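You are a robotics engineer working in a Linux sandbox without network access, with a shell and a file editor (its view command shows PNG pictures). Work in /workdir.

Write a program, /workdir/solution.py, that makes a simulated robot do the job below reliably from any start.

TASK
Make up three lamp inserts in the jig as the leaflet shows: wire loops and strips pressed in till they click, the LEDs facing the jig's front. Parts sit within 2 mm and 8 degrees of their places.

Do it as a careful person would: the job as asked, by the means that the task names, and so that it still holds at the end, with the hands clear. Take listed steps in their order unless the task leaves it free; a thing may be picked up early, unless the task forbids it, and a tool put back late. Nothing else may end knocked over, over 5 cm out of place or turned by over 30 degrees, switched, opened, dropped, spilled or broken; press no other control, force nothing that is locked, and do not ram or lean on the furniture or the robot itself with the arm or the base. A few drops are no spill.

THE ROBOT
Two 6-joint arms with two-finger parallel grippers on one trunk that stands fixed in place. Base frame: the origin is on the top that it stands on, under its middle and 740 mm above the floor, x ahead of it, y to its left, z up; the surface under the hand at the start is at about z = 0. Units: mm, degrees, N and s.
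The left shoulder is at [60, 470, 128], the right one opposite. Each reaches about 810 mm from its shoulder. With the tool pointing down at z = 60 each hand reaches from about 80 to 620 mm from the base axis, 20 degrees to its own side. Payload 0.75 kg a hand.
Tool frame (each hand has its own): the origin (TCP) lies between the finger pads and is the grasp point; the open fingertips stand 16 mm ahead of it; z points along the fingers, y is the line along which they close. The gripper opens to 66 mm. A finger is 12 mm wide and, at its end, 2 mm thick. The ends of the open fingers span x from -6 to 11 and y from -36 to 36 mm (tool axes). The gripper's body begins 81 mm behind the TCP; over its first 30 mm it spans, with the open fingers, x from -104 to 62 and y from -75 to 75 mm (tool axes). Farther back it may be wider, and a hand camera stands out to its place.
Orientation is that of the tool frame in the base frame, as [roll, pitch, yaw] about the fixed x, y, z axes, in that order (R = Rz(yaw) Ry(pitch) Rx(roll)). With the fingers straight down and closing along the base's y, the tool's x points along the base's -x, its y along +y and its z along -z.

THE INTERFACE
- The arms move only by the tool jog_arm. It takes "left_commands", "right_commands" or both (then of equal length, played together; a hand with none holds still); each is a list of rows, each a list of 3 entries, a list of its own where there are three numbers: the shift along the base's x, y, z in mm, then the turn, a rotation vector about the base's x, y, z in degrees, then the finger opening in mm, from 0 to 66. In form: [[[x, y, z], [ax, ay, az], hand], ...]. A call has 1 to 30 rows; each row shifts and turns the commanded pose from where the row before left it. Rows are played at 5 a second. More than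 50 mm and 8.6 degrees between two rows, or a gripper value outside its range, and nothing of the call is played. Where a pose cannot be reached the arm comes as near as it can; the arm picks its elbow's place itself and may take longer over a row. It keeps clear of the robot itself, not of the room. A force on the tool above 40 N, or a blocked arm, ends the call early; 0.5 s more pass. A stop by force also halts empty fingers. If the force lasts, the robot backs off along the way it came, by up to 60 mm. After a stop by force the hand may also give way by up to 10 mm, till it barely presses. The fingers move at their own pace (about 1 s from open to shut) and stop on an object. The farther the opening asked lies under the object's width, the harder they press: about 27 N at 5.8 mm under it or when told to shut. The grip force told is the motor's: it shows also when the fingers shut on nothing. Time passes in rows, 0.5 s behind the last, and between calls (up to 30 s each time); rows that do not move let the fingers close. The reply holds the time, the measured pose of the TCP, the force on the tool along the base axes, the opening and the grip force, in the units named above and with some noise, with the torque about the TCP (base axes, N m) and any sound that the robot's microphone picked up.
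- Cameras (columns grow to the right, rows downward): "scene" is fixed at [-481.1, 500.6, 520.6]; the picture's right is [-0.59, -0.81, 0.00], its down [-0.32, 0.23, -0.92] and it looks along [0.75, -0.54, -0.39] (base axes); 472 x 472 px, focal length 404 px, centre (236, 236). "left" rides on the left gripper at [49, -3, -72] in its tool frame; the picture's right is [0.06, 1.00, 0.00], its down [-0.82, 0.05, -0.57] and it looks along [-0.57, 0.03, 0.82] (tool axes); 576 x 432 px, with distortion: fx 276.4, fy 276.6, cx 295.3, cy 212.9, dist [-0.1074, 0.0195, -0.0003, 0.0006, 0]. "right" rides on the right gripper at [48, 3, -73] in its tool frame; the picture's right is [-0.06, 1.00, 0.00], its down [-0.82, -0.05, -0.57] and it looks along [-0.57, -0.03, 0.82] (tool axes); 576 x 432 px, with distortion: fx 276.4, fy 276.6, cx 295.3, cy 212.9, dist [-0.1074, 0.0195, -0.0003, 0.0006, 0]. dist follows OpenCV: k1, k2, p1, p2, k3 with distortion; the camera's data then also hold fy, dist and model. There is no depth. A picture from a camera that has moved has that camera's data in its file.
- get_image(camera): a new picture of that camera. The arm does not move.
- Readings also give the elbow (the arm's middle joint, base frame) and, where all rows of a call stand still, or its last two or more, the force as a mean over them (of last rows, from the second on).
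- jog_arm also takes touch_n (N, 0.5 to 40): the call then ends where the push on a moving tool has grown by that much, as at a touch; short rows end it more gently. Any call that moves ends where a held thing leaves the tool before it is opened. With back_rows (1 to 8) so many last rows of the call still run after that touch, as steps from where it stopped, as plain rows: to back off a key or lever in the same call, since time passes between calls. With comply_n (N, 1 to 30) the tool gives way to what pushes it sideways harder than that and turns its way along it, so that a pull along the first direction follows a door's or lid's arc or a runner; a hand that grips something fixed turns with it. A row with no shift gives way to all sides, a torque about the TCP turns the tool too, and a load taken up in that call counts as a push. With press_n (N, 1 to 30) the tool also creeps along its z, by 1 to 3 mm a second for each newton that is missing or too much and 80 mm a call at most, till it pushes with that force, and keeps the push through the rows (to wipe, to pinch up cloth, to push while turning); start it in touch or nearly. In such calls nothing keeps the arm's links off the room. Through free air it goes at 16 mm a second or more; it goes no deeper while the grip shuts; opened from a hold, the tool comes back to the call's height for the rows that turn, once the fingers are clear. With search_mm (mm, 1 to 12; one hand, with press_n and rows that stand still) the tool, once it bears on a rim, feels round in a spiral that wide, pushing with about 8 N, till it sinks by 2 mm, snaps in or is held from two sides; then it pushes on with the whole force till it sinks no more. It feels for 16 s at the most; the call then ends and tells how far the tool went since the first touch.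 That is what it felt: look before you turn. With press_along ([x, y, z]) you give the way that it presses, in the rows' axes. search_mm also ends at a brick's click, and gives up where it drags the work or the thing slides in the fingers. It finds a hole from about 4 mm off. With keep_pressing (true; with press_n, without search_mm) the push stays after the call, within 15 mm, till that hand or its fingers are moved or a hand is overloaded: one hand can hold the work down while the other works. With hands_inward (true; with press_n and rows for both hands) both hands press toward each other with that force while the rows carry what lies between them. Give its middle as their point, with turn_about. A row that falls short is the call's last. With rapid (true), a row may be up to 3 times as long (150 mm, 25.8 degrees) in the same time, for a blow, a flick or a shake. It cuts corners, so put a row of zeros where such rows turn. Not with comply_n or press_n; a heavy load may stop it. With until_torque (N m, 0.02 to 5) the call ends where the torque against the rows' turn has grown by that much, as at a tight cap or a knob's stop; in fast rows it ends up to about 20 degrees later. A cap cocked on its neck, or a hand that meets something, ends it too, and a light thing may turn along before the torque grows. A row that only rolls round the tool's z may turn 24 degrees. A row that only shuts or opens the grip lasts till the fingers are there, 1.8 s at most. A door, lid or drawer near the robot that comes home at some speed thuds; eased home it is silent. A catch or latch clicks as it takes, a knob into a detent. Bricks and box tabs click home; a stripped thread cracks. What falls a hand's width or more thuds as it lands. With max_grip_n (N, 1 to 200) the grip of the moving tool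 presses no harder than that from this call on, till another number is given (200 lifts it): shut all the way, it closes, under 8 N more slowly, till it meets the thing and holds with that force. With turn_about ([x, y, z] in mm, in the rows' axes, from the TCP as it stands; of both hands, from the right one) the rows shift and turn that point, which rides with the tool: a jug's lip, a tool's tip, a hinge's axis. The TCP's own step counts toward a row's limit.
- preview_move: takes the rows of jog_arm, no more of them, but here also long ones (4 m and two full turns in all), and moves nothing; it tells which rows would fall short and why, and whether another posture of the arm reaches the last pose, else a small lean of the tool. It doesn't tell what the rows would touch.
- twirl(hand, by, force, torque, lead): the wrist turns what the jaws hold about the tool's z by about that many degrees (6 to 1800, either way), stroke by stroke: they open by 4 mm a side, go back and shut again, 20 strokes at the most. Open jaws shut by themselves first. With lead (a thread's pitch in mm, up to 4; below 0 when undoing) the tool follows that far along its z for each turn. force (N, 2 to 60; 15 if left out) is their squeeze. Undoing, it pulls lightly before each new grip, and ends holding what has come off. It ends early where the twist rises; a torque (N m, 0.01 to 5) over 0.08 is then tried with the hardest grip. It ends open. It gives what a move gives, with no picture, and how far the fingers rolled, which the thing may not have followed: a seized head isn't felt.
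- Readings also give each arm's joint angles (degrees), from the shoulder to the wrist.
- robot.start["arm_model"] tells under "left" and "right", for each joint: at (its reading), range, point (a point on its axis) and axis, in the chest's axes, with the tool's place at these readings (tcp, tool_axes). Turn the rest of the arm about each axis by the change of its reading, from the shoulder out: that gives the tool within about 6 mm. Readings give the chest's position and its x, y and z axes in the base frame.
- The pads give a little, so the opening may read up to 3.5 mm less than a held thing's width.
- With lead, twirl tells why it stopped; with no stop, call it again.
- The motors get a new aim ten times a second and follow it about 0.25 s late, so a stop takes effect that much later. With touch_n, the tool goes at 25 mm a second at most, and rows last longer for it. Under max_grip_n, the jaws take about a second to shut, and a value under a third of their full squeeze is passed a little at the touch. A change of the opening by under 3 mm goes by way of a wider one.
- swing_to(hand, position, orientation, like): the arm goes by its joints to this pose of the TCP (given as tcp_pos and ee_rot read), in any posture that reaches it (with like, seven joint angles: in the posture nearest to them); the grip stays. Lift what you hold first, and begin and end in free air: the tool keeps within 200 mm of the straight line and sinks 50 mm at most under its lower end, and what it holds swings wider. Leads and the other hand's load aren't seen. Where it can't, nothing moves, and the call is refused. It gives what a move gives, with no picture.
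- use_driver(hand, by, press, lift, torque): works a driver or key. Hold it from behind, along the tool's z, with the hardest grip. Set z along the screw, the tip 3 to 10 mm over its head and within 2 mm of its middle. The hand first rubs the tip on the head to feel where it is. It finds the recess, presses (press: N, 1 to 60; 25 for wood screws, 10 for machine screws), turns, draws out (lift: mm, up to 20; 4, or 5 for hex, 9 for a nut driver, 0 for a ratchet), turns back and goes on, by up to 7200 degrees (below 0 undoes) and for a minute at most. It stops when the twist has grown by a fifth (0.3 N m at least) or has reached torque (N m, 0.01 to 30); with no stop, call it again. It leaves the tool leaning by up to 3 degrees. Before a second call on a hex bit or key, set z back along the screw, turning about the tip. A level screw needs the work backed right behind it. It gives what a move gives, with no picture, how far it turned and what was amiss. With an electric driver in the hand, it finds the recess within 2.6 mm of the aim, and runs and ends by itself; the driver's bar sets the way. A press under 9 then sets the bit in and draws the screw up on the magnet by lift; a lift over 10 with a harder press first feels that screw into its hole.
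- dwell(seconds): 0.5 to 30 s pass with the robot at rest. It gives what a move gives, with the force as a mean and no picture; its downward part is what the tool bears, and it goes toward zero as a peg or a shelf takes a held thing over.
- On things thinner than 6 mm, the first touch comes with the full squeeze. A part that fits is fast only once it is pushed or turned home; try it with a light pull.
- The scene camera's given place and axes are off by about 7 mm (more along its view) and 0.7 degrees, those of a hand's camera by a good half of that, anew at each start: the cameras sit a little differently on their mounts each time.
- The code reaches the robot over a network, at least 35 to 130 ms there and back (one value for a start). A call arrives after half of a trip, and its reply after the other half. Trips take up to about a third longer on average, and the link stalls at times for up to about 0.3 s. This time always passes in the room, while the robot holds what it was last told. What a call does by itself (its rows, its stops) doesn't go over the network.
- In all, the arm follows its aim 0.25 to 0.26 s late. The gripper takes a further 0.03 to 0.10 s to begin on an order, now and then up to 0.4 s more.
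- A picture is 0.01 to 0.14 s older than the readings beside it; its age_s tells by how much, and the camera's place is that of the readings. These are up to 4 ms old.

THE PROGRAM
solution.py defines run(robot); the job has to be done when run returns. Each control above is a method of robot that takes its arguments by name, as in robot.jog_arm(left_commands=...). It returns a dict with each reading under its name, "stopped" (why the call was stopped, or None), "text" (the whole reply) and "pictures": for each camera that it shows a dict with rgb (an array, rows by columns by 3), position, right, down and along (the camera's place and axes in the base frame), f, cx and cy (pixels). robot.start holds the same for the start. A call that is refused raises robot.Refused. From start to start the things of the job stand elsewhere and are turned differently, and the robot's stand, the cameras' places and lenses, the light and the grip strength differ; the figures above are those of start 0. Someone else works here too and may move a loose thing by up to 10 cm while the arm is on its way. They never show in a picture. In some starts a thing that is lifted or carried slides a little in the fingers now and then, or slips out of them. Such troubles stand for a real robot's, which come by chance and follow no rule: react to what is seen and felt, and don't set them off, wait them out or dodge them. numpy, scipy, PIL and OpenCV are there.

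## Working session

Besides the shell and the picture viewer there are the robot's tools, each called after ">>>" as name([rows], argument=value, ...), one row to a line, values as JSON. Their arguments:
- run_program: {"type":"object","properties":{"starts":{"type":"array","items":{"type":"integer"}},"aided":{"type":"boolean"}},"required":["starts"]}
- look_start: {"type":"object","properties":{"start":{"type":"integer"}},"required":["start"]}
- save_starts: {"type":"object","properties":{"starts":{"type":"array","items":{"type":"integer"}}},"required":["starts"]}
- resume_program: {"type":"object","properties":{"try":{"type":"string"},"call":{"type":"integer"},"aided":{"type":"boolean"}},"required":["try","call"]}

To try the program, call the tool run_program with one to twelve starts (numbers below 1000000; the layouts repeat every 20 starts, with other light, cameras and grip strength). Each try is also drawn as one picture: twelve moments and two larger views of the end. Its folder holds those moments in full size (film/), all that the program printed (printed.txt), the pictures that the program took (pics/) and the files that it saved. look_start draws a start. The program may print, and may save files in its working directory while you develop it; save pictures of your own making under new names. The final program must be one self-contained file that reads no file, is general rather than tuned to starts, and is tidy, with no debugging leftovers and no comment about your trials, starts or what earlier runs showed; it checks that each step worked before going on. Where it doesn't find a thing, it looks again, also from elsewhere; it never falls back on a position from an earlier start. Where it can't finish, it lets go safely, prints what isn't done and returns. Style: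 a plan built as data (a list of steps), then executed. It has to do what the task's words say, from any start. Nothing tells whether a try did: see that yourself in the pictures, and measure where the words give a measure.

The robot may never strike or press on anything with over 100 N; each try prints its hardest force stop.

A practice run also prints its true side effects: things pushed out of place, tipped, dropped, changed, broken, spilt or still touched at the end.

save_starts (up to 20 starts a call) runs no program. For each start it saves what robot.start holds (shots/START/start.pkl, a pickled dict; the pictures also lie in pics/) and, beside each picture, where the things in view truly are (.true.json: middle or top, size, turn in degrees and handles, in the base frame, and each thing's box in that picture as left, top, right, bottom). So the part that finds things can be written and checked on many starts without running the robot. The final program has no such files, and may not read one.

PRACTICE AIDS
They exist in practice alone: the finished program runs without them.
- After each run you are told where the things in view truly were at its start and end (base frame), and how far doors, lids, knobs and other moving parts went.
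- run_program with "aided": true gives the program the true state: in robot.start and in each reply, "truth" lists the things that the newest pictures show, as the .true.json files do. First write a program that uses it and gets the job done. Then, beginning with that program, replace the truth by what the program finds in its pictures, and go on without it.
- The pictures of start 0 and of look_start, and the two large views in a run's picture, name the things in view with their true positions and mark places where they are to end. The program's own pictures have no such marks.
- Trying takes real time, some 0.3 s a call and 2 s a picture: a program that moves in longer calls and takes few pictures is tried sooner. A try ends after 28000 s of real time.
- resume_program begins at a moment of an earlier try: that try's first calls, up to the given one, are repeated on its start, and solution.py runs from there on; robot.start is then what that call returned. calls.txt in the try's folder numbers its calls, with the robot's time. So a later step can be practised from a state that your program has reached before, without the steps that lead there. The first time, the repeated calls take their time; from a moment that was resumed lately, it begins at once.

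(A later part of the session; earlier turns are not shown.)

```bash
cd /workdir; cat src/f_belief.py src/h_things.py src/i_bench.py
```

```text
# ---------------------------------------------------------------- what is known of the arms and the things

class Belief:
    """A Kalman filter over corrections to the joint readings, the cameras' mounts and the poses of things."""

    def __init__(self):
        self.mean, self.doubt = np.zeros(0), np.zeros((0, 0))

    def add(self, sigmas):
        count = len(sigmas)
        self.mean, self.doubt = np.pad(self.mean, (0, count)), np.pad(self.doubt, (0, count))
        index = np.arange(len(self.mean) - count, len(self.mean))
        self.loosen(index, sigmas)
        return index

    def loosen(self, index, sigmas):
        self.doubt[index, index] += np.square(sigmas)

    def relation(self, first, second):
        """The pose of the second frame in the first, and how it changes with each correction."""
        at, slopes = inv(first.at) @ second.at, np.zeros((6, len(self.mean)))
        for n in np.setxor1d(first.depends, second.depends):
            self.mean[n] += 0.01
            slopes[:, n] = twist_of(inv(at) @ inv(first.at) @ second.at) / 0.01
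            self.mean[n] -= 0.01
        return at, slopes

    def expect(self, first, second):
        """The pose of the second frame in the first, and its covariance."""
        at, slopes = self.relation(first, second)
        return at, slopes @ self.doubt @ slopes.T

    def learn(self, first, second, measured, noise, gate=45.0):
        """Takes in a measured pose of the second frame in the first, unless it is too much of a surprise."""
        before = self.mean.copy()
        for _ in range(3):
            at, slopes = self.relation(first, second)
            surprise = twist_of(inv(at) @ measured) + slopes @ (self.mean - before)
            weight = np.linalg.inv(slopes @ self.doubt @ slopes.T + noise)
            gain = self.doubt @ slopes.T @ weight
            self.mean = before + gain @ surprise
        if surprise @ weight @ surprise > gate:
            self.mean = before
            return False
        self.doubt = self.doubt - gain @ slopes @ self.doubt
        self.doubt = (self.doubt + self.doubt.T) / 2
        return True


class Frame:
    """An uncertain pose in the frame of a parent, or in the base frame."""

    def __init__(self, belief, local, sigmas, parent=None):
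        self.belief = belief
        self.put(local, sigmas, parent)

    def put(self, local, sigmas, parent=None):
        self.nominal, self.index, self.parent = local, self.belief.add(sigmas), parent

    @property
    def local(self):
        return self.nominal @ nudge(self.belief.mean[self.index])

    @property
    def at(self):
        return self.local if self.parent is None else self.parent.at @ self.local

    @property
    def depends(self):
        return self.index if self.parent is None else np.r_[self.parent.depends, self.index]


# ---------------------------------------------------------------- the things of the job, and how to find them

CELL = 4.0
GRID = np.stack(np.meshgrid(np.arange(-160, 860, CELL), np.arange(-640, 880, CELL), [0.0], indexing="ij"), -1)[:, :, 0]
STANDING, LYING = (25, 25, 0.2, 0.1, 0.1, 6), (25, 25, 25, 10, 10, 10)


class Kind:
    """A shape, the boxes to keep clear of, and pairs of points at which a feature is high and low.

    A picture tells its distance to within the share `ranging`, and its lean toward the camera to within `leaning` degrees.
    A match counts if it explains the share `least` of the edges.
    """

    def __init__(self, name, shape, boxes, feature=None, probes=(), height=0.0, ranging=0.002, leaning=0.0, least=0.3):
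        self.name, self.shape, self.boxes = name, shape, np.reshape(boxes, (-1, 4, 4))
        self.feature, self.probes, self.height = feature, np.array(probes, float), height
        self.ranging, self.leaning, self.least = ranging, leaning, least


def rim_probes(high, low, z, count):
    return np.stack([circle(high, z, count)[1:], circle(low, z, count)[1:]], 1)


def around_seats(seats, probes):
    return np.concatenate([apply(seat, probes) for seat in seats])


def leaflet_probes():
    def on_face(up, y):
        return 0.454 * up, y, 0.891 * up

    foot = [(on_face(9, y), (-8, y, 0)) for y in np.linspace(-195, 195, 9)]
    sides = [(on_face(up, 203 * sign), on_face(up, 218 * sign)) for up in (9, 45, 90, 160, 230, 288) for sign in (1, -1)]
    return foot + sides + [(on_face(288, y), on_face(306, y)) for y in np.linspace(-195, 195, 5)]


RING = Kind("ring", ring_shape(), [])
JIG = Kind("jig", plate_shape(), [box(-52, 44, -140, 140, -12, 7)], "blue",
           around_seats(RINGS, np.concatenate([rim_probes(24.5, 14, 5, 6), rim_probes(24.5, 35, 5, 7)])), BOARD_TOP)
LOOP_RACK = Kind("loop rack", rack_shape((52, 74.7), (3.42, 10.63), (1.1, 8.4), 5.28, LOOP_HOLDERS),
                 [box(-52, 52, -75, 75, -12, 6)], "blue",
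                 around_seats(LOOP_HOLDERS, [((0, y / 8, 5), (x, y, 5)) for x, y in ((22, 0), (-22, 0), (0, 26), (0, -26))]),
                 BOARD_TOP)
STRIP_RACK = Kind("strip rack", rack_shape((24, 85), (4.75, 9.85), (1.6, 6.45), 29.7, STRIP_HOLDERS),
                  [box(-24, 24, -85, 85, -12, 0), box(-5, 5, -68, 68, 0, 30)], "blue",
                  around_seats(STRIP_HOLDERS, [((0, 0, 14), (x, y, 14)) for x, y in ((24, 0), (-24, 0), (0, 29), (0, -29))]),
                  BOARD_TOP, 0.03)
LEAFLET = Kind("leaflet", leaflet_shape(),
               [*placed(pose(rotation=turn(Y * -63)), box(-5, 302, -218, 218, -70, 6)), box(50, 200, -218, 218, 0, 60)],
               "pale", leaflet_probes())
CAP = Kind("cap", cap_shape(), [box(-21, 25, -19, 19, 0, 4), box(-15, 15, -13, 13, 0, 13), box(-4, 4, -8, 8, 0, 21.5)], "pale",
           np.concatenate([rim_probes(17, 30, 4, 12), rim_probes(8, 34, 4, 5)]))
LOOP = Kind("loop", loop_shape(), [box(-2, 2, -8, 8, 0, 25)])
STRIP = Kind("strip", strip_shape(), [box(-3, 3, -6, 6, 0, 90), box(-7, 7, -11, 11, 90, 292)],
             ranging=0.02, leaning=4.0, least=0.2)


class Thing(Frame):
    """`slot` is a part's place in its rack, `home` tells that it is fitted and checked, `misses` lists grasps that failed.

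    `sureness` is the evidence that a cap's tab is on the side where it is taken to be, `traced` tells that a strip
    has been sought anew since it was gripped, and `ground` lists the fixture on whose board a loop lies, if any.
    """
    home, was_home, misses, sureness, traced, ground = False, False, (), 0.02, False, ()

    def __init__(self, kind, belief, local, sigmas, parent=None):
        super().__init__(belief, local, sigmas, parent)
        self.kind, self.slot = kind, local

    def stands_in(self, *kinds):
        return isinstance(self.parent, Thing) and self.parent.kind in kinds


def layer(photo, feature, height, farthest=750.0):
    """A feature of a photo as it shows on the grid at one height; NaN where it doesn't."""
    points = apply(inv(photo.at), GRID + Z * height)
    pixels = photo.pixels(points).astype(np.float32)
    pixels[(points[..., 2] < 30) | (np.linalg.norm(points, axis=-1) > farthest)] = -9
    return cv2.remap(photo.features[feature], pixels, None, cv2.INTER_NEAREST, borderValue=np.nan)


def votes(photo, kind, yaws):
    """For each yaw and each place on the grid, the mean contrast between a kind's probes."""
    layers = {z: layer(photo, kind.feature, z + kind.height) for z in np.unique(kind.probes[..., 2])}
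    margin = int(np.linalg.norm(kind.probes[..., :2], axis=-1).max() / CELL) + 2
    layers = {z: np.pad(values, margin, constant_values=np.nan) for z, values in layers.items()}
    result = np.zeros((len(yaws), *GRID.shape[:2]), np.float32)
    for total, yaw in zip(result, yaws):
        corners = np.rint(apply(flat(0, 0, 0, yaw), kind.probes)[..., :2] / CELL).astype(int) + margin
        for pair, heights in zip(corners, kind.probes[..., 2]):
            high, low = (layers[z][x:x + GRID.shape[0], y:y + GRID.shape[1]] for (x, y), z in zip(pair, heights))
            total += cv2.patchNaNs(high - low, 0)
    return result / len(kind.probes)


def peaks(scores, yaws, height, count):
    """The best scores and their poses, no two close together."""
    best, found = scores.max(0), []
    for _ in range(count):
        x, y = np.unravel_index(best.argmax(), best.shape)
        found.append((float(best[x, y]), flat(*GRID[x, y, :2], height, yaws[scores[:, x, y].argmax()])))
        best[max(x - 7, 0):x + 8, max(y - 7, 0):y + 9] = 0
    return found


def trace(photo, planes, across, along):
    """Looks for a band of one colour and of a strip's size, in the y-z plane of each of these poses and along its z.

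    Gives for each the best score and the pose of the band's lower end, best first.
    """
    grid = np.stack(np.meshgrid([0], np.arange(-across, across, 1.25), np.arange(-along, along, 3), indexing="ij"), -1)[0]
    image, length, found = np.where(photo.usable[..., None], photo.image, 1e3), int(STRIP_LENGTH / 3), [(-1.0, planes[0])]

    def best(values):
        sums = np.cumsum(values, -1)
        scores = (sums[..., length:] - sums[..., :-length]) / length
        return float(scores.max()), *np.unravel_index(scores.argmax(), scores.shape)

    for at in planes:
        pixels = photo.pixels(apply(inv(photo.at) @ at, grid)).astype(np.float32)
        colours = cv2.remap(image, pixels, None, cv2.INTER_LINEAR, borderValue=(1e3,) * 3)
        inner, outer = cv2.blur(colours, (1, 5))[6:-6], cv2.blur(colours, (3, 1))
        ridge = np.minimum(*(np.linalg.norm(inner - side, axis=-1) for side in (outer[12:], outer[:-12])))
        ridge, shown = np.minimum(ridge / 0.05, 2), cv2.dilate(outer[..., 0], np.ones((13, 1), np.uint8))[6:-6] < 2
        _, row, first = best((ridge - 1) * shown)
        band = inner[row, first:first + length][shown[row, first:first + length]]
        if len(band):
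            alike = np.linalg.norm(inner[row] - np.median(band, 0), axis=-1) < 0.12
            score, first = best((ridge[row] * alike - 1) * shown[row])
            found.append((score, at @ pose(grid[row + 6, first] + 1.5 * Z)))
    return sorted(found, key=lambda each: -each[0])


def covered(boxes, margin):
    """The places on the grid that lie under any of these boxes, if it comes near the table."""
    result = np.zeros(GRID.shape[:2], bool)
    for each in boxes:
        result |= (np.abs((GRID + 5 * Z - each[:3, 3]) @ each[:3, :3]) < each[3, :3] + margin).all(-1)
    return result


def cell_at(places):
    """The indices of the places on the grid that are nearest to these."""
    cells = np.clip(np.rint((places - GRID[0, 0])[..., :2] / CELL), 0, np.subtract(GRID.shape[:2], 1))
    return tuple(cells.astype(int).T)


def along_sight(camera, point, height):
    """Where a camera's line of sight to a point meets a height."""
    sight = camera - point
    return point + sight * (height - point[..., 2:]) / sight[..., 2:]


def extent(photo, shape, at):
    """How large a shape shows in a photo, in pixels, and the share of it that can be used."""
    points = apply(at, shape.corners[::3])
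    pixels = np.rint(photo.pixels(points)).astype(int)
    inside = (points[:, 2] > 20) & (pixels >= 0).all(1) & (pixels < photo.size).all(1)
    if not inside.any():
        return 0.0, 0.0
    span = np.ptp(np.clip(pixels[points[:, 2] > 20], 0, photo.size), axis=0)
    return float(np.sqrt(span.prod())), photo.usable[pixels[inside, 1], pixels[inside, 0]].sum() / len(points)


def variants(photo, shape, guess, doubt, step):
    """Poses, `step` pixels apart, along the way in which a doubt changes a shape's look the most, shifts aside."""
    corners, axes = shape.corners[::3], np.linalg.cholesky(doubt + 1e-6 * np.eye(6))
    flows = np.array([photo.pixels(apply(guess @ nudge(0.1 * axis), corners)) for axis in axes.T])
    flows = (flows - photo.pixels(apply(guess, corners))) * 10 / np.sqrt(len(corners))
    ways, sizes, _ = np.linalg.svd((flows - flows.mean(1, keepdims=True)).reshape(6, -1), full_matrices=False)
    count = min(int(3.5 * sizes[0] / step), 6)
    return [guess @ nudge(axes @ ways[:, 0] * n * step / sizes[0]) for n in range(-count, count + 1)]


def locate(photo, shape, guess, doubt, around=(), showing=0.2):
    """Matches a shape, if that share of it shows in a photo, first sliding and turning it about if the guess is too vague."""
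    size, share = extent(photo, shape, guess)
    if share < showing:
        return Match(guess)
    fine, starts = max(1.0, size / 120), [guess]
    reach = 3 * np.sqrt(np.trace(doubt[:3, :3]) / 2) * photo.f / max(guess[2, 3], 50)
    turned = variants(photo, shape, guess, doubt, 2 * fine)
    if reach > 2.5 * fine or len(turned) > 1:
        slid = [slide(photo, shape, each, min(reach + 2, 70), fine * (1.6 if size > 60 else 1), around) for each in turned]
        starts.append(max(slid, key=lambda each: each[1])[0])
    shrinks = (2 * fine, fine) if size > 50 else (fine,)
    return max((match(photo, shape, guess, 6 * doubt + spread(*[0.4] * 6), shrinks, around, start) for start in starts),
               key=lambda found: found.score + found.gain)


def noise_of(photo, found, kind):
    """The covariance of a match, with what the model's flaws add. Only its foot, seen from the face, tells a strip's height."""
    far, axes = norm(found.at[:3, 3]), found.at[:3, :3]
    sight = axes.T @ found.at[:3, 3] / far
    flaws = spread(*[0.08 + 0.0007 * far] * 3, *[0.15 + 25 / np.sqrt(found.area + 1)] * 3)
    flaws[:3, :3] += np.outer(sight, sight) * (far * (kind.ranging + 0.25 / np.sqrt(found.area + 1))) ** 2
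    flaws[3:, 3:] += np.outer(np.cross(sight, Z), np.cross(sight, Z)) * kind.leaning ** 2
    if kind is STRIP and (abs(sight[0]) < 0.3 or extent(photo, Shape(0).join(kind.shape, np.eye(4)), found.at)[1] < 0.5):
        flaws[2, 2] += 30 ** 2
    return np.linalg.inv(found.information + np.eye(6) * 1e-4) + flaws


# ---------------------------------------------------------------- the bench as a whole

DOWN, HALF_TURN = np.diag([-1.0, 1.0, -1.0]), flat(0, 0, 0, 180)
ALOFT, TABLE = 350.0, box(-2000, 2000, -2000, 2000, -100, 0)
# side, bearing and distance from the shoulder, lean of the tool, and its roll
LOOKOUTS = [("left", -45, 380, 30, 150), ("left", -10, 260, 0, 45), ("left", -50, 320, 0, -45), ("left", -10, 260, 0, -15),
            ("right", 60, 330, 10, 0), ("right", 40, 260, 0, 0), ("right", 30, 380, 30, -150),
            ("left", -60, 340, 10, 0), ("left", 0, 260, 30, -150), ("left", -75, 300, 0, -90),
            ("right", 70, 380, 15, -150), ("left", -20, 400, 25, 90), ("left", -40, 260, 0, 120)]
# each fixture, what stands in it, where, and how loosely
FIXTURES = [(JIG, RING, RINGS, (0.2, 0.2, 0.1, 0.1, 0.1, 0.3)), (LOOP_RACK, LOOP, LOOP_HOLDERS, (0.5, 0.7, 0.1, 2, 4, 2)),
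            (STRIP_RACK, STRIP, STRIP_HOLDERS, (0.7, 0.4, 0.1, 1.6, 1, 2))]
NEXT_WORKPLACE = [box(-90, 400, -700, -190, 0, 110), box(110, 400, -700, -230, 0, 280)]
# how much the errors of the joints' readings change as an arm moves, and when it has gone astray
WANDER, ASTRAY = np.array([(0.5, 0.5, 0.7, 1.3, 1.3, 1.3), (0.2, 0.2, 0.25, 0.4, 0.4, 0.4)])
< truncated lines 293-426 >
...utlooks(self, place):
        """Photos of the table round a place, from ever new sides."""
        for arm in self.arms.values():
            arm.opening = arm.opening if self.held(arm) else WIDE
        arms = sorted(self.arms.values(), key=lambda arm: norm(place - SHOULDER[arm.side]))
        self.park(arms[1])
        toward = SHOULDER[arms[0].side] - place
        sides = np.degrees(np.arctan2(toward[1], toward[0])) + np.array([0, 100, -100, 180]) + 70 * self.searches
        self.searches += 1
        plans = [(arm, flat(*place, yaw)) for arm in arms for yaw in sides] + [(self.arms[each[0]], each) for each in LOOKOUTS]
        for arm, aim in plans:
            tool = aloft(*aim) if isinstance(aim, tuple) else self.vantage(arm, aim, 65, 0, (280, 340, 400))
            if tool is not None and self.reach(arm, tool):
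                self.look(arm, *self.all(JIG))
                yield self.photo

    # ---- seeing

    def scenery(self, photo, shape, at, without=()):
        """The other things that show near a shape, with their poses in the camera's frame."""
        def bounds(points):
            pixels = photo.pixels(points)
            return pixels.min(0), pixels.max(0)

        (low, high), camera, bodies = bounds(apply(at, shape.corners)), inv(photo.at), []
        for thing in self.things:
            if thing not in without and thing.kind is not LEAFLET:
                there = camera @ thing.at
                points = apply(there, thing.kind.shape.corners)
                first, last = bounds(points)
                if points[:, 2].max() > 20 and (first < high + 8).all() and (last > low - 8).all():
                    bodies.append((thing.kind.shape, there))
        return bodies

    def match_thing(self, photo, thing, stricter=0.0):
        """Matches a thing, with all that is fixed to it, where it is expected. A better match may be a greater surprise."""
        fixed = [part for part in self.inside(thing) if part.kind is RING or part.kind is LOOP and part.home]
        shape = Shape(thing.kind.shape.height).join(thing.kind.shape, np.eye(4))
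        for part in fixed:
            shape.join(part.kind.shape, part.nominal)
        other = self.other(photo.arm)
        loads = [part for part in map(self.held, self.loaded()) if part is not thing]
        photo.hide([(finger_shape(other.width), other.at), *((part.kind.shape, part.at) for part in loads)])
        guess, doubt = self.belief.expect(photo, thing)
        around = self.scenery(photo, shape, guess, [thing, *thing.ground, *fixed, *loads])
        vague = np.trace(doubt[:3, :3]) > 4 and thing.kind is not LOOP
        found = locate(photo, shape, guess, doubt, around, 0.2 if vague else 0.08)
        gate = np.interp(found.score - thing.kind.least, (0, 0.35), (10, 45))
        clear = found.score > thing.kind.least + stricter and found.gain > 0.15 + 1.5 * stricter
        good = clear and self.belief.learn(photo, thing, found.at, noise_of(photo, found, thing.kind), gate)
        DEBUG(3, "measure", photo, thing, guess, doubt, found, good)
        from_above = inv(found.at)[2, 3] > 0.6 * norm(found.at[:3, 3])
        if good and thing.kind is CAP and from_above and thing.sureness < 0.1 and not thing.stands_in(RING):
            from_behind = locate(photo, shape, found.at @ HALF_TURN, spread(*[0.3] * 5, 2), around)
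            self.check_front(thing, found.score - from_behind.score)
        return good

    @staticmethod
    def check_front(cap, evidence):
        """A cap looks much the same from behind, so each look from above adds to the evidence for its tab's side."""
        cap.sureness += evidence
        DEBUG(1, "front", evidence, cap.sureness)
        if cap.sureness < -0.03:
            cap.put(cap.local @ HALF_TURN, SEATED, cap.parent)
            cap.sureness = 0.0
            raise Trouble("the cap's tab is on its other side")

    def measure(self, photo, thing):
        """Learns where a thing is from a photo, searching farther if it isn't where expected. Tells whether it was seen."""
        if self.match_thing(photo, thing):
            return True
        doubt = self.belief.doubt.copy()
        self.belief.loosen(photo.arm.depends[:6], ASTRAY)
        if thing.parent in [arm.pinch for arm in self.arms.values()]:
            self.belief.loosen(thing.parent.index, SLID * 3)
        elif thing.kind in (CAP, LOOP, STRIP):
            self.belief.loosen(thing.index, SEATED * 3)
        if self.match_thing(photo, thing, 0.2):
            return True
        self.belief.doubt = doubt
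        return False

    def look(self, arm, *things):
        """Takes a photo and measures these things in it. Tells for each whether it was there."""
        self.photo = arm.photo()
        for each in self.arms.values():
            gone, each.last_look = np.abs(each.read - each.last_look), each.read
            self.belief.loosen(each.depends[:6], 0.02 + 0.015 * np.sqrt(gone) + 0.003 * norm(gone) * WANDER)
        return [self.measure(self.photo, thing) for thing in things]

    def distrust(self, times):
        """Doubts what has been learnt about the arms and their loads, so that a wrong belief doesn't last."""
        for arm in self.arms.values():
            self.belief.loosen(arm.depends[:6], ASTRAY * times)
            self.belief.loosen(arm.pinch.index, SLID * times)

    def calibrate_mount(self, arm, photos):
        found = fit_fingers(photos, photos[0].width, inv(arm.camera.local))
        if found is None or not self.belief.learn(arm.camera, arm, found, spread(0.3, 0.1, 0.35, 0.15, 0.25, 0.15)):
            raise Trouble(f"the {arm.side} camera doesn't show its fingers")
        for photo in photos:
            photo.hide()

    def find_fixture(self, kind, parts, seats, sigmas):
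        """Looks for a fixture in the photos, and adds it with the parts that stand in it."""
        yaws, whole = np.arange(-40, 41, 4), Shape().join(kind.shape, np.eye(4))
        for seat in seats if parts is RING else ():
            whole.join(parts.shape, seat)

        def seek(photo, guess, doubt):
            return locate(photo, whole, guess, doubt, [(parts.shape, guess @ seat) for seat in seats if parts is not RING])

        hints = [(score, at, photo) for photo in self.photos
                 for score, at in peaks(votes(photo, kind, yaws), yaws, kind.height, 2)]
        tried = [(score, seek(photo, inv(photo.at) @ at, spread(4, 4, 8, 1.2, 1.2, 2)), at, photo)
                 for score, at, photo in sorted(hints, key=lambda hint: -hint[0])[:4]]
        score, found, at, photo = max(tried, key=lambda each: each[0] * each[1].score)
        DEBUG(1, kind.name, [(round(t[0], 2), round(t[1].score, 2), t[2][:2, 3]) for t in tried])
        if score < 0.2 or found.score < 0.25:
            return
        fixture = self.add(kind, at, STANDING)
        for seat in seats:
            self.add(parts, seat, sigmas, fixture)
        self.belief.learn(photo, fixture, found.at, noise_of(photo, found, kind))
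        for other in self.photos:
            if other is not photo and extent(other, whole, inv(other.at) @ fixture.at)[1] > 0.55:
                found = seek(other, *self.belief.expect(other, fixture))
                if found.score > 0.3:
                    self.belief.learn(other, fixture, found.at, noise_of(other, found, kind))

    def find_leaflet(self):
        yaws = np.arange(-36, 37, 2)
        score, at = peaks(sum(votes(photo, LEAFLET, yaws) for photo in self.photos), yaws, 0, 1)[0]
        DEBUG(1, "leaflet", score)
        if score > 0.6:
            self.add(LEAFLET, at, STANDING)

    def find_walls(self):
        """Takes all that lies beyond the table's far and left edges for walls."""
        wood = np.array([layer(photo, "wood", 0) for photo in self.photos])
        seen, wooden = (~np.isnan(wood)).sum(0), np.nansum(wood, 0)
        xs, ys = GRID[:, 0, 0], GRID[0, :, 1]

        def edge(places, seen, wooden):
            return places[(wooden > 0.45 * seen) & (wooden > 12)].max(initial=595)

        left = edge(ys, seen[xs > 150][:100].sum(0), wooden[xs > 150][:100].sum(0))
        far = edge(xs, seen[:, (ys > 330) & (ys < left)].sum(1), wooden[:, (ys > 330) & (ys < left)].sum(1))
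        self.walls = [box(-900, 1200, left + 4, 1200, 0, 900), box(far + 4, 1200, -1200, 1200, 0, 900)]

    def recognise_cap(self, photo, near):
        """Matches a cap that stands near a place, whichever way it is turned."""
        guesses, around = self.likely_poses(photo, near, [flat(0, 0, 0, yaw) for yaw in range(0, 360, 15)], 9, 40)
        return max((locate(photo, CAP.shape, guess, spread(0.5, 0.5, 0.5, 0.5, 0.5, 4), around)
                    for guess in (*guesses[:2], guesses[0] @ HALF_TURN)), key=lambda found: found.score)

    def recognise_fallen_cap(self, photo, near):
        """Matches a cap that shows at a place on the table, however it lies and whatever it lies on."""
        guesses, around = self.likely_poses(photo, along_sight(photo.at[:3, 3], near, 14), TUMBLED, 16, 32)
        fine = max(1.0, extent(photo, CAP.shape, guesses[0])[0] / 120)
        return max((match(photo, CAP.shape, guess, spread(5, 5, 5, 10, 10, 10), (2 * fine, fine), around, guess, 12)
                    for guess in (*guesses[:6], guesses[0] @ HALF_TURN)), key=lambda found: found.gain)

    def likely_poses(self, photo, near, poses, reach, pixels):
        """Slides a cap in each of these poses about a place, drawn that large. Gives them best first, and the scenery."""
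        there = inv(photo.at) @ pose(near)
        around, shrink = self.scenery(photo, CAP.shape, there), max(1.0, extent(photo, CAP.shape, there)[0] / pixels)
        slid = [slide(photo, CAP.shape, there @ each, reach * photo.f / norm(there[:3, 3]), shrink, around) for each in poses]
        return [at for at, _ in sorted(slid, key=lambda each: -each[1])], around

    def find_caps(self, photos, fallen=False):
        """Adds the caps that show in these photos and aren't known yet; fallen ones may lie on a fixture, or upside down."""
        free = ~covered(self.obstacles(self.all(JIG, LOOP_RACK, STRIP_RACK) if fallen else ()), 8)
        hints = [(score, at[:3, 3], photo) for photo in photos
                 for score, at in peaks(votes(photo, CAP, [0]) * free, [0], 0, 4)]
        hints.sort(key=lambda hint: norm(hint[1] - hint[2].at[:3, 3]) / max(hint[0], 0.01))
        for score, near, photo in hints:
            if score > 0.35 and len(self.all(CAP)) < 3 and all(norm((cap.at[:3, 3] - near)[:2]) > 35 for cap in self.all(CAP)):
                found = (self.recognise_fallen_cap if fallen else self.recognise_cap)(photo, near)
                at = photo.at @ found.at
                DEBUG(1, "cap", round(score, 2), round(found.score, 2), round(found.gain, 2), at[:3, 3], at[:3, 2], yaw_of(at))
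                if min(found.score, found.gain + 0.08) > 0.68:
                    standing = not fallen or at[2, 2] > 0.99 and at[2, 3] < 7
                    cap = self.add(CAP, flat(*at[:2, 3], 0, yaw_of(at)), STANDING) if standing else self.add(CAP, at, LYING)
                    self.belief.learn(photo, cap, found.at, noise_of(photo, found, CAP))

    def vacant(self, kind):
        """The rack for a kind of part, and its slots to which no known part belongs."""
        rack, slots = next((self.all(rack)[0], slots) for rack, parts, slots, _ in FIXTURES if parts is kind)
        return rack, [slot for slot in slots if not any(np.allclose(part.slot, slot) for part in self.all(kind))]

    def find_in_rack(self, photo, kind):
        """Adds a part that has stayed in its rack, or fallen back into it. Tells whether there is one."""
        rack, slots = self.vacant(kind)
        for slot in slots if slots and self.measure(photo, rack) else ():
            if self.match_thing(photo, self.add(kind, slot, ASKEW, rack), 0.3):
                return True
            self.things.pop()
        return False

    def find_lying_loop(self, photo, place):
        """Adds a loop that lies near a place, on the table or on a fixture's board."""
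        photo.hide([(part.kind.shape, part.at) for part in self.all(CAP, LOOP)])
        spots = [inv(photo.at) @ pose(place + (x, y, 6)) for x, y in itertools.product(range(-150, 151, 50), repeat=2)]
        slid = [slide(photo, LOOP.shape, spot @ each, 28 * photo.f / spot[2, 3], 1.0)
                for spot in spots if extent(photo, LOOP.shape, spot)[1] for each in FLAT]
        boards = {each: covered(placed(each.at, each.kind.boxes), 0) for each in self.all(JIG, LOOP_RACK, STRIP_RACK)}
        tried = [(0, None, None, None)]
        for at in [photo.at @ at for at, _ in sorted(slid, key=lambda each: -each[1])[:12]]:
            middle = apply(at, 12 * Z)
            ground = [each for each, board in boards.items() if board[cell_at(middle)]]
            at = pose(along_sight(photo.at[:3, 3], middle, 0.95 + BOARD_TOP * len(ground)) - middle) @ at
            guess = inv(photo.at) @ at
            around = self.scenery(photo, LOOP.shape, guess)
            found = match(photo, LOOP.shape, guess, spread(0.4, 2, 2, 8, 5, 5), (1.0,), around, guess)
            tried.append((min(found.score, found.gain), found, at, ground))
        score, found, at, ground = max(tried, key=lambda each: each[0])
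        DEBUG(1, "lying", score, [round(each[0], 2) for each in tried], found and (photo.at @ found.at)[:3, 2:].T.ravel())
        if score > 0.65:
            slot, loop = self.vacant(LOOP)[1][0], self.add(LOOP, at, (2, 10, 10, 8, 5, 5))
            loop.slot, loop.ground = slot, ground
            self.belief.learn(photo, loop, found.at, noise_of(photo, found, LOOP))

    def survey(self):
        """Looks over the bench from one lookout after another, until all that the job needs is found."""
        for arm in self.arms.values():
            arm.steady()
            self.rise(arm)
        for lookout in LOOKOUTS[:7]:
            self.photos.append(self.look_out(*lookout))
        for arm in self.arms.values():
            self.calibrate_mount(arm, [photo for photo in self.photos if photo.arm is arm])
        fresh = self.photos
        for lookout in [*LOOKOUTS[7:], None]:
            for fixture in FIXTURES:
                if not self.all(fixture[0]):
                    self.find_fixture(*fixture)
            if not self.all(LEAFLET):
                self.find_leaflet()
            self.find_walls()
            self.find_caps(fresh)
            missing = [kind.name for kind in (JIG, LOOP_RACK, STRIP_RACK, LEAFLET) if not self.all(kind)]
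            if lookout is None or len(self.all(CAP)) == 3 and not missing:
                break
            fresh = [self.look_out(*lookout)]
            self.photos = self.photos + fresh
        if missing:
            raise Trouble("not found: " + ", ".join(missing))
        self.unknown, self.surveyed = list(placed(self.all(LOOP_RACK)[0].at, NEXT_WORKPLACE)), True
```

```bash
cd /workdir; cat dev/build.sh dev/final.sh dev/exp.sh dev/n.sh dev/index.py; ls dev; ls runs | tail -20
```

```text
#!/bin/bash
# build.sh LAST LOUD [RESUME]
cd /workdir; { cat src/*.py; echo; echo "LAST, LOUD, RESUME = ${1:-99}, ${2:-0}, '${3}'"; cat dev/harness.py; } > solution.py; python3 -m py_compile solution.py
#!/bin/bash
cd /workdir; cat src/*.py | grep -vE '^\s*DEBUG\(' > solution.py; python3 -m py_compile solution.py; python3 dev/lint.py solution.py
#!/bin/bash
cd /workdir; { cat src/*.py; echo; echo "LAST, LOUD, RESUME = 99, ${2:-0}, '${3}'"; cat dev/harness.py dev/$1; } > solution.py; python3 -m py_compile solution.py
#!/bin/bash
# n.sh RUN FIRST LAST [grep -v pattern]
awk -v a=$2 -v b=$3 '{c=substr($1,2)+0; if (c>=a && c<=b) print}' /workdir/runs/$1/notes.txt | grep -vE "heard None None|\] None$|${4:-dq \[}" | sed 's/  */ /g; s/\[ /[/g; s/ noise .*//' | cut -c1-${5:-170}
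"""index.py RUN STATE: lists the calls to resume from"""
exec(open('/workdir/dev/lib.py').read())
import re
out={}
for d in sorted(glob.glob(f'/workdir/runs/{sys.argv[1]}*')):
    m=re.search(rf'\[(\d+)\] == {sys.argv[2]} ',open(d+'/notes.txt').read())
    if m:
        c=int(m.group(1)); L,_=pickle.load(open(d+'/log.pkl','rb')); r=L[c][2]
        out[d+f'/state{sys.argv[2]}.pkl']=np.array(list(r['pictures'].values())[0]['position'])
        print(d[14:],c,end='; ')
pickle.dump(out,open('/workdir/dev/index.pkl','wb'))
base.py
blk.py
build.sh
capposes.pkl
drop.py
drop2.py
drop3.py
e1.py
e10.py
e11.py
e12.py
e13.py
e2.py
e3.py
e4.py
e5.py
e6.py
e7.py
e8.py
e9.py
ed.py
exp.sh
fallen.py
final.sh
fixposes.pkl
gain.py
gain_029_start41.pkl
gain_029_start50.pkl
gainf_029_start42.pkl
gainf_029_start49.pkl
hard.py
hard2.py
harness.py
index.pkl
index.py
kin.py
layouts.py
lib.py
lint.py
models.py
mount4.pkl
n.sh
o.sh
obs.pkl
p.sh
p1.py
pics.py
pinch.py
pops.py
raw.py
raw_head.py
rec.py
seen.py
sheet.py
show.py
slide.py
solution_harness_038.py
src_021
src_027
src_029
src_032
src_036
src_038
src_050
src_055
src_060
src_062
stats.py
stripstat.py
stripz.py
synth.py
t200.py
t200b.py
t_trace.py
tools.py
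054_start148
055_start151
056_start137
057_start140
058_start143
059_start143
060_start144
061_start140
062_start212
062_start213
062_start214
062_start215
062_start216
062_start217
062_start218
062_start219
062_start220
062_start221
062_start222
062_start223
```

```bash
cd /workdir; sed -n 1,150p src/i_bench.py; cat dev/harness.py
```

```text
# ---------------------------------------------------------------- the bench as a whole

DOWN, HALF_TURN = np.diag([-1.0, 1.0, -1.0]), flat(0, 0, 0, 180)
ALOFT, TABLE = 350.0, box(-2000, 2000, -2000, 2000, -100, 0)
# side, bearing and distance from the shoulder, lean of the tool, and its roll
LOOKOUTS = [("left", -45, 380, 30, 150), ("left", -10, 260, 0, 45), ("left", -50, 320, 0, -45), ("left", -10, 260, 0, -15),
            ("right", 60, 330, 10, 0), ("right", 40, 260, 0, 0), ("right", 30, 380, 30, -150),
            ("left", -60, 340, 10, 0), ("left", 0, 260, 30, -150), ("left", -75, 300, 0, -90),
            ("right", 70, 380, 15, -150), ("left", -20, 400, 25, 90), ("left", -40, 260, 0, 120)]
# each fixture, what stands in it, where, and how loosely
FIXTURES = [(JIG, RING, RINGS, (0.2, 0.2, 0.1, 0.1, 0.1, 0.3)), (LOOP_RACK, LOOP, LOOP_HOLDERS, (0.5, 0.7, 0.1, 2, 4, 2)),
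            (STRIP_RACK, STRIP, STRIP_HOLDERS, (0.7, 0.4, 0.1, 1.6, 1, 2))]
NEXT_WORKPLACE = [box(-90, 400, -700, -190, 0, 110), box(110, 400, -700, -230, 0, 280)]
# how much the errors of the joints' readings change as an arm moves, and when it has gone astray
WANDER, ASTRAY = np.array([(0.5, 0.5, 0.7, 1.3, 1.3, 1.3), (0.2, 0.2, 0.25, 0.4, 0.4, 0.4)])
# how far a part may be from where it is taken to be: just pinched and sliding (the tool's axes), and in its seat
PINCHED, SLID, SEATED = np.array([(0.6, 0.15, 0.6, 0.6, 1.5, 0.6), (1.0, 0.05, 1.0, 0.2, 2.0, 0.2), (0.4, 0.4, 0.5, 1, 1, 2)])
# the ways in which a fallen cap comes to rest: flat, propped up on an edge, or on its tower
TUMBLED = [flat(0, 0, 0, yaw) @ pose(rotation=turn(turn(Z * way * 360 / ways) @ X * tilt)) @ pose(-4 * Z)
           for tilt, ways in ((0, 1), (20, 6), (135, 8), (160, 4)) for way in range(ways) for yaw in range(0, 360, 20)]
# the ways in which a loop lies flat, and how it may stand in its rack after a slip
FLAT, ASKEW = [flat(0, 0, 0.95, yaw) @ about(1, 90) @ pose(-12 * Z) for yaw in range(0, 360, 15)], (2, 2, 2, 6, 10, 10)
RESTS = {"left": (-10, 260, 0, 0), "right": (15, 260, 0, 0)}


def aloft(side, bearing, distance, lean, roll):
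    facing = turn(Z * bearing)
    return pose(SHOULDER[side] * [1, 1, 0] + facing @ (distance, 0, ALOFT), facing @ turn(Y * -lean) @ DOWN @ turn(Z * roll))


class Bench:
    """The two arms and all that is known of the things around them.

    The things' boxes are generous; `daring` is how much of that may be given up where there is no other way.
    """

    def __init__(self, robot):
        self.belief, self.sounds, adrift = Belief(), [], set(SHOULDER)
        self.arms = {side: Arm(robot, self.belief, self.sounds, adrift, side) for side in SHOULDER}
        self.things, self.photos, self.surveyed, self.daring, self.searches = [], [], False, 0, 0
        self.lost = {CAP: [], LOOP: [], STRIP: []}
        self.walls = [box(-900, 900, 595, 900, 0, 900)]
        self.unknown = [box(240, 900, -900, 900, 30, 305), box(-900, 900, -900, 900, 30, 100)]

    def all(self, *kinds):
        return [thing for thing in self.things if thing.kind in kinds]

    def add(self, kind, local, sigmas, parent=None):
        self.things.append(Thing(kind, self.belief, local, sigmas, parent))
        return self.things[-1]

    def loose(self, kind):
        """The parts of a kind that lie on the table or stand in their rack."""
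        return [part for part in self.all(kind) if part.parent is None or part.stands_in(LOOP_RACK, STRIP_RACK)]

    def inside(self, holder):
        return [thing for thing in self.things if holder and thing.parent is holder]

    def forget(self, part):
        self.lost[part.kind].append(part.at)
        self.things = [thing for thing in self.things if part not in (thing, thing.parent)]

    def held(self, arm):
        return next(iter(self.inside(arm.pinch)), None)

    def loaded(self):
        return [arm for arm in self.arms.values() if self.held(arm)]

    # ---- moving

    def other(self, arm):
        return next(each for each in self.arms.values() if each is not arm)

    def obstacles(self, without=()):
        """The boxes of all that stands still."""
        boxes = [placed(thing.at, thing.kind.boxes) for thing in self.things if thing not in without]
        for each in boxes:
            each[:, 3, :2] -= self.daring
        return np.concatenate([ROBOT_BOXES, self.walls + self.unknown, *boxes])

    def room(self, arm, others=None):
        """What an arm has to keep clear of, with the other arm where it is or in each of some postures."""
        other, held = self.other(arm), self.held(arm)
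        frames = links(other.side, np.reshape(other.joints if others is None else others, (-1, 6)))
        boxes = [placed(frames[n], parts).reshape(-1, 4, 4) for n, parts in {**ARM_BOXES, 5: self.hand(other)}.items()]
        return Room(arm.side, np.concatenate([self.obstacles([held, *self.inside(held)]), [TABLE], *boxes]), self.hand(arm))

    def hand(self, arm):
        held = self.held(arm)
        return [*hand_boxes(arm.opening), *(placed(inv(arm.at) @ held.at, held.kind.boxes) if held else ())]

    def make_room(self, arm, *tools):
        """Parks the other arm if it is near any of these poses of an arm."""
        postures = inverse(arm.side, np.array(tools))
        if (self.room(arm).clearance(postures) < np.minimum(self.room(arm, []).clearance(postures), 20)).any():
            self.park(self.other(arm))

    def reach(self, arm, tool):
        """Takes the tool to a pose by a free way. Tells whether there is one."""
        room, goal = self.room(arm), inverse(arm.side, tool)
        path = room.route(arm.joints, goal) if room.clearance(goal)[0] >= 0 else None
        if path is not None:
            arm.follow(path)
        return path is not None

    def travel(self, arm, tool):
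        if not self.reach(arm, tool):
            self.park(self.other(arm))
            if not self.reach(arm, tool):
                raise Cramped(f"the {arm.side} arm has no free way")

    def rise(self, arm):
        """Takes a hand straight up over all that stands on the bench, leaning it outward as far as that takes."""
        here, across = arm.at, turn(Z * arm.joints[0]) @ Y
        tools = [pose((*here[:2, 3], max(here[2, 3], ALOFT)), turn(-across * lean) @ here[:3, :3]) for lean in range(0, 60, 10)]
        arm.follow([arm.joints, max(inverse(arm.side, np.array(tools)), key=lambda goal: min(in_range(goal), 12))], 0.7)

    def look_out(self, side, *lookout):
        self.travel(self.arms[side], aloft(side, *lookout))
        return self.arms[side].photo()

    def park(self, arm):
        rest = aloft(arm.side, *RESTS[arm.side])
        if np.abs(inverse(arm.side, rest) - arm.joints).max() > 8:
            self.reach(arm, rest)

    def vantage(self, arm, place, height, bearing, distances, others=None):
        """A pose from which a free hand's camera sees a place, or None.

        It looks from about `height` degrees over the place and `bearing` degrees to either side of its x axis.
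        """
        heading, lean, roll, aside, distance = np.array(list(itertools.product(
            range(0, 360, 15), range(0, 81, 10), (0, 180), (12, 25, 38), distances)), float).T
        tools = about(2, heading) @ about(1, -lean) @ pose(rotation=DOWN) @ about(2, roll)
        sights = (tools @ about(1, -aside))[:, :3, 2]
        tools[:, :3, 3] = place[:3, 3] - sights * distance[:, None] - tools[:, :3, :3] @ arm.camera.local[:3, 3]
        joints, seen = inverse(arm.side, tools), -sights @ place[:3, :3]
        over = np.degrees(np.arcsin(np.clip(seen[:, 2], -1, 1))) - height
        beside = np.degrees(np.abs(np.arctan2(seen[:, 1], seen[:, 0]))) - bearing
        cost = distance / 40 + np.square(over / 12) + np.square(beside / 20) + np.linalg.norm(joints - arm.joints, axis=1) / 150
        likely = np.flatnonzero((in_range(joints) > 5) & (np.abs(over - 3) < 20) & (np.abs(beside) < 51))
        gap = self.room(arm, others).clearance(joints[likely])
        if not (gap > 18).any():
            return None
        best = likely[np.argmin(np.where(gap > 18, cost[likely] - gap / 8, np.inf))]
        DEBUG(1, "vantage", distance[best], over[best] + height, beside[best] + bearing, lean[best], roll[best], aside[best], gap[likely == best], joints[best])
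        return tools[best]



import pickle, time, traceback, os, sys, io
np.set_printoptions(precision=2, suppress=True, linewidth=220)
NOTES, MEASURES, REC, PAST = [], [], None, {}
def DEBUG(level, *what):
    global BENCH
    call = REC.count if REC else 0
    if what[0] == '==':
        BENCH = what[-1]; what = what[:-1] + ('wall', round(time.time() - REC.t0))
        if what[1] >= LAST: raise Enough()
        if what[1] and not os.path.exists(f'state{what[1]}.pkl'): save_state(f'state{what[1]}.pkl', (BENCH, what[1], REC.count))
    if level == 3:
        _, photo, thing, guess, doubt, found, good = what
        MEASURES.append((call, thing.kind.name, guess, found.at, found.score, good, doubt, photo.arm.camera.local, photo.width,
                         [(t.kind.name, inv(photo.at) @ t.at) for t in BENCH.things if t is not thing and t.kind is not LEAFLET]))
        what = ('  see', thing.kind.name, good, round(found.score, 2), 'inn', twist_of(inv(guess) @ found.at), 'prior', np.sqrt(np.diag(doubt)), 'noise', np.sqrt(np.diag(noise_of(photo, found, thing.kind))))
    line = f'[{call}] ' + ' '.join(f'{w:.2f}' if isinstance(w, float) else str(w) for w in what)
    NOTES.append(line)
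    if level <= LOUD: print(line)
class Enough(Exception): pass
class Recorder:
    def __init__(s, robot, count=0):
        s._r = robot; s.start = robot.start; s.Refused = robot.Refused; s.log = {count: ('start', {}, robot.start)}; s.t0 = time.time(); s.count = count
    def __getattr__(s, name):
        def call(**k):
            r = PAST[s.count + 1][2] if s.count + 1 in PAST else getattr(s._r, name)(**k); s.count += 1; s.log[s.count] = (name, k, r); return r
        return call
def named():
    grasps = {id(g): f'HANDLING[{k}].grasps[{n}]' for k in ('CAP', 'LOOP', 'STRIP') for n, g in enumerate(HANDLING[globals()[k]].grasps)}
    grasps |= {id(g): f'PASSING[{k!r}].grasps[{n}]' for k in PASSING for n, g in enumerate(PASSING[k].grasps)}
    grasps |= {id(g): f'BY_LEGS.grasps[{n}]' for n, g in enumerate(BY_LEGS.grasps)}
    return grasps | {id(v): k for k, v in globals().items() if k != 'Bench' and isinstance(v, (Kind, Recorder)) or k != 'Bench' and isinstance(v, type) and v.__module__ == Kind.__module__}
def save_state(path, state):
    names = named()
    class P(pickle.Pickler):
        def persistent_id(s, o):
            if isinstance(o, Photo): return 'NOTHING'
            return names.get(id(o))
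        def reducer_override(s, o):
            if id(type(o)) in names: return object.__new__, (type(o),), o.__dict__
            return NotImplemented
    with open(path, 'wb') as f: P(f).dump(state)
NOTHING = None
def load_state(path):
    class U(pickle.Unpickler):
        def persistent_load(s, k): return eval(k)
    return U(open(path, 'rb')).load()
real_run, RealBench = run, Bench
def resumed(robot):
    global BENCH
    path, _, upto = RESUME.partition(':')
    if path == 'auto': path = min(pickle.load(open('/workdir/dev/index.pkl', 'rb')).items(), key=lambda e: min(norm(e[1] - p['position']) for p in robot.start['pictures'].values()))[0]; print(path)
    BENCH, first, REC.count = load_state(path); REC.log = {}
    if upto: PAST.update({n: e for n, e in pickle.load(open(os.path.dirname(path) + '/log.pkl', 'rb'))[0].items() if n <= int(upto)})
    for k, v in dict(lost=[], searches=0, surveyed=True, sounds=[1] * sum(t.home for t in BENCH.things if t.kind in (LOOP, STRIP))).items(): BENCH.__dict__.setdefault(k, v)
    adrift = set(SHOULDER); BENCH.lost = BENCH.lost if isinstance(BENCH.lost, dict) else {CAP: [], LOOP: [], STRIP: []}
    for a in BENCH.arms.values(): a.sounds = BENCH.sounds; a.__dict__.setdefault('adrift', adrift)
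    for t in BENCH.things: t.__dict__.setdefault('slot', t.nominal)
    return BENCH
def run(robot):
    global REC, Bench
    REC = Recorder(robot)
    try:
        if RESUME:
            b = resumed(robot); Bench = lambda robot: b
        (globals().get('experiment') or real_run)(REC)
    except Enough: pass
    except Exception: DEBUG(0, traceback.format_exc())
    pickle.dump((REC.log, MEASURES), open('log.pkl', 'wb')); open('notes.txt', 'w').write('\n'.join(NOTES))
    print('calls', REC.count, 'pics', sum(n == 'get_image' for n, _, _ in REC.log.values()), 'wall', round(time.time() - REC.t0), 'cpu', round(time.process_time()))
```

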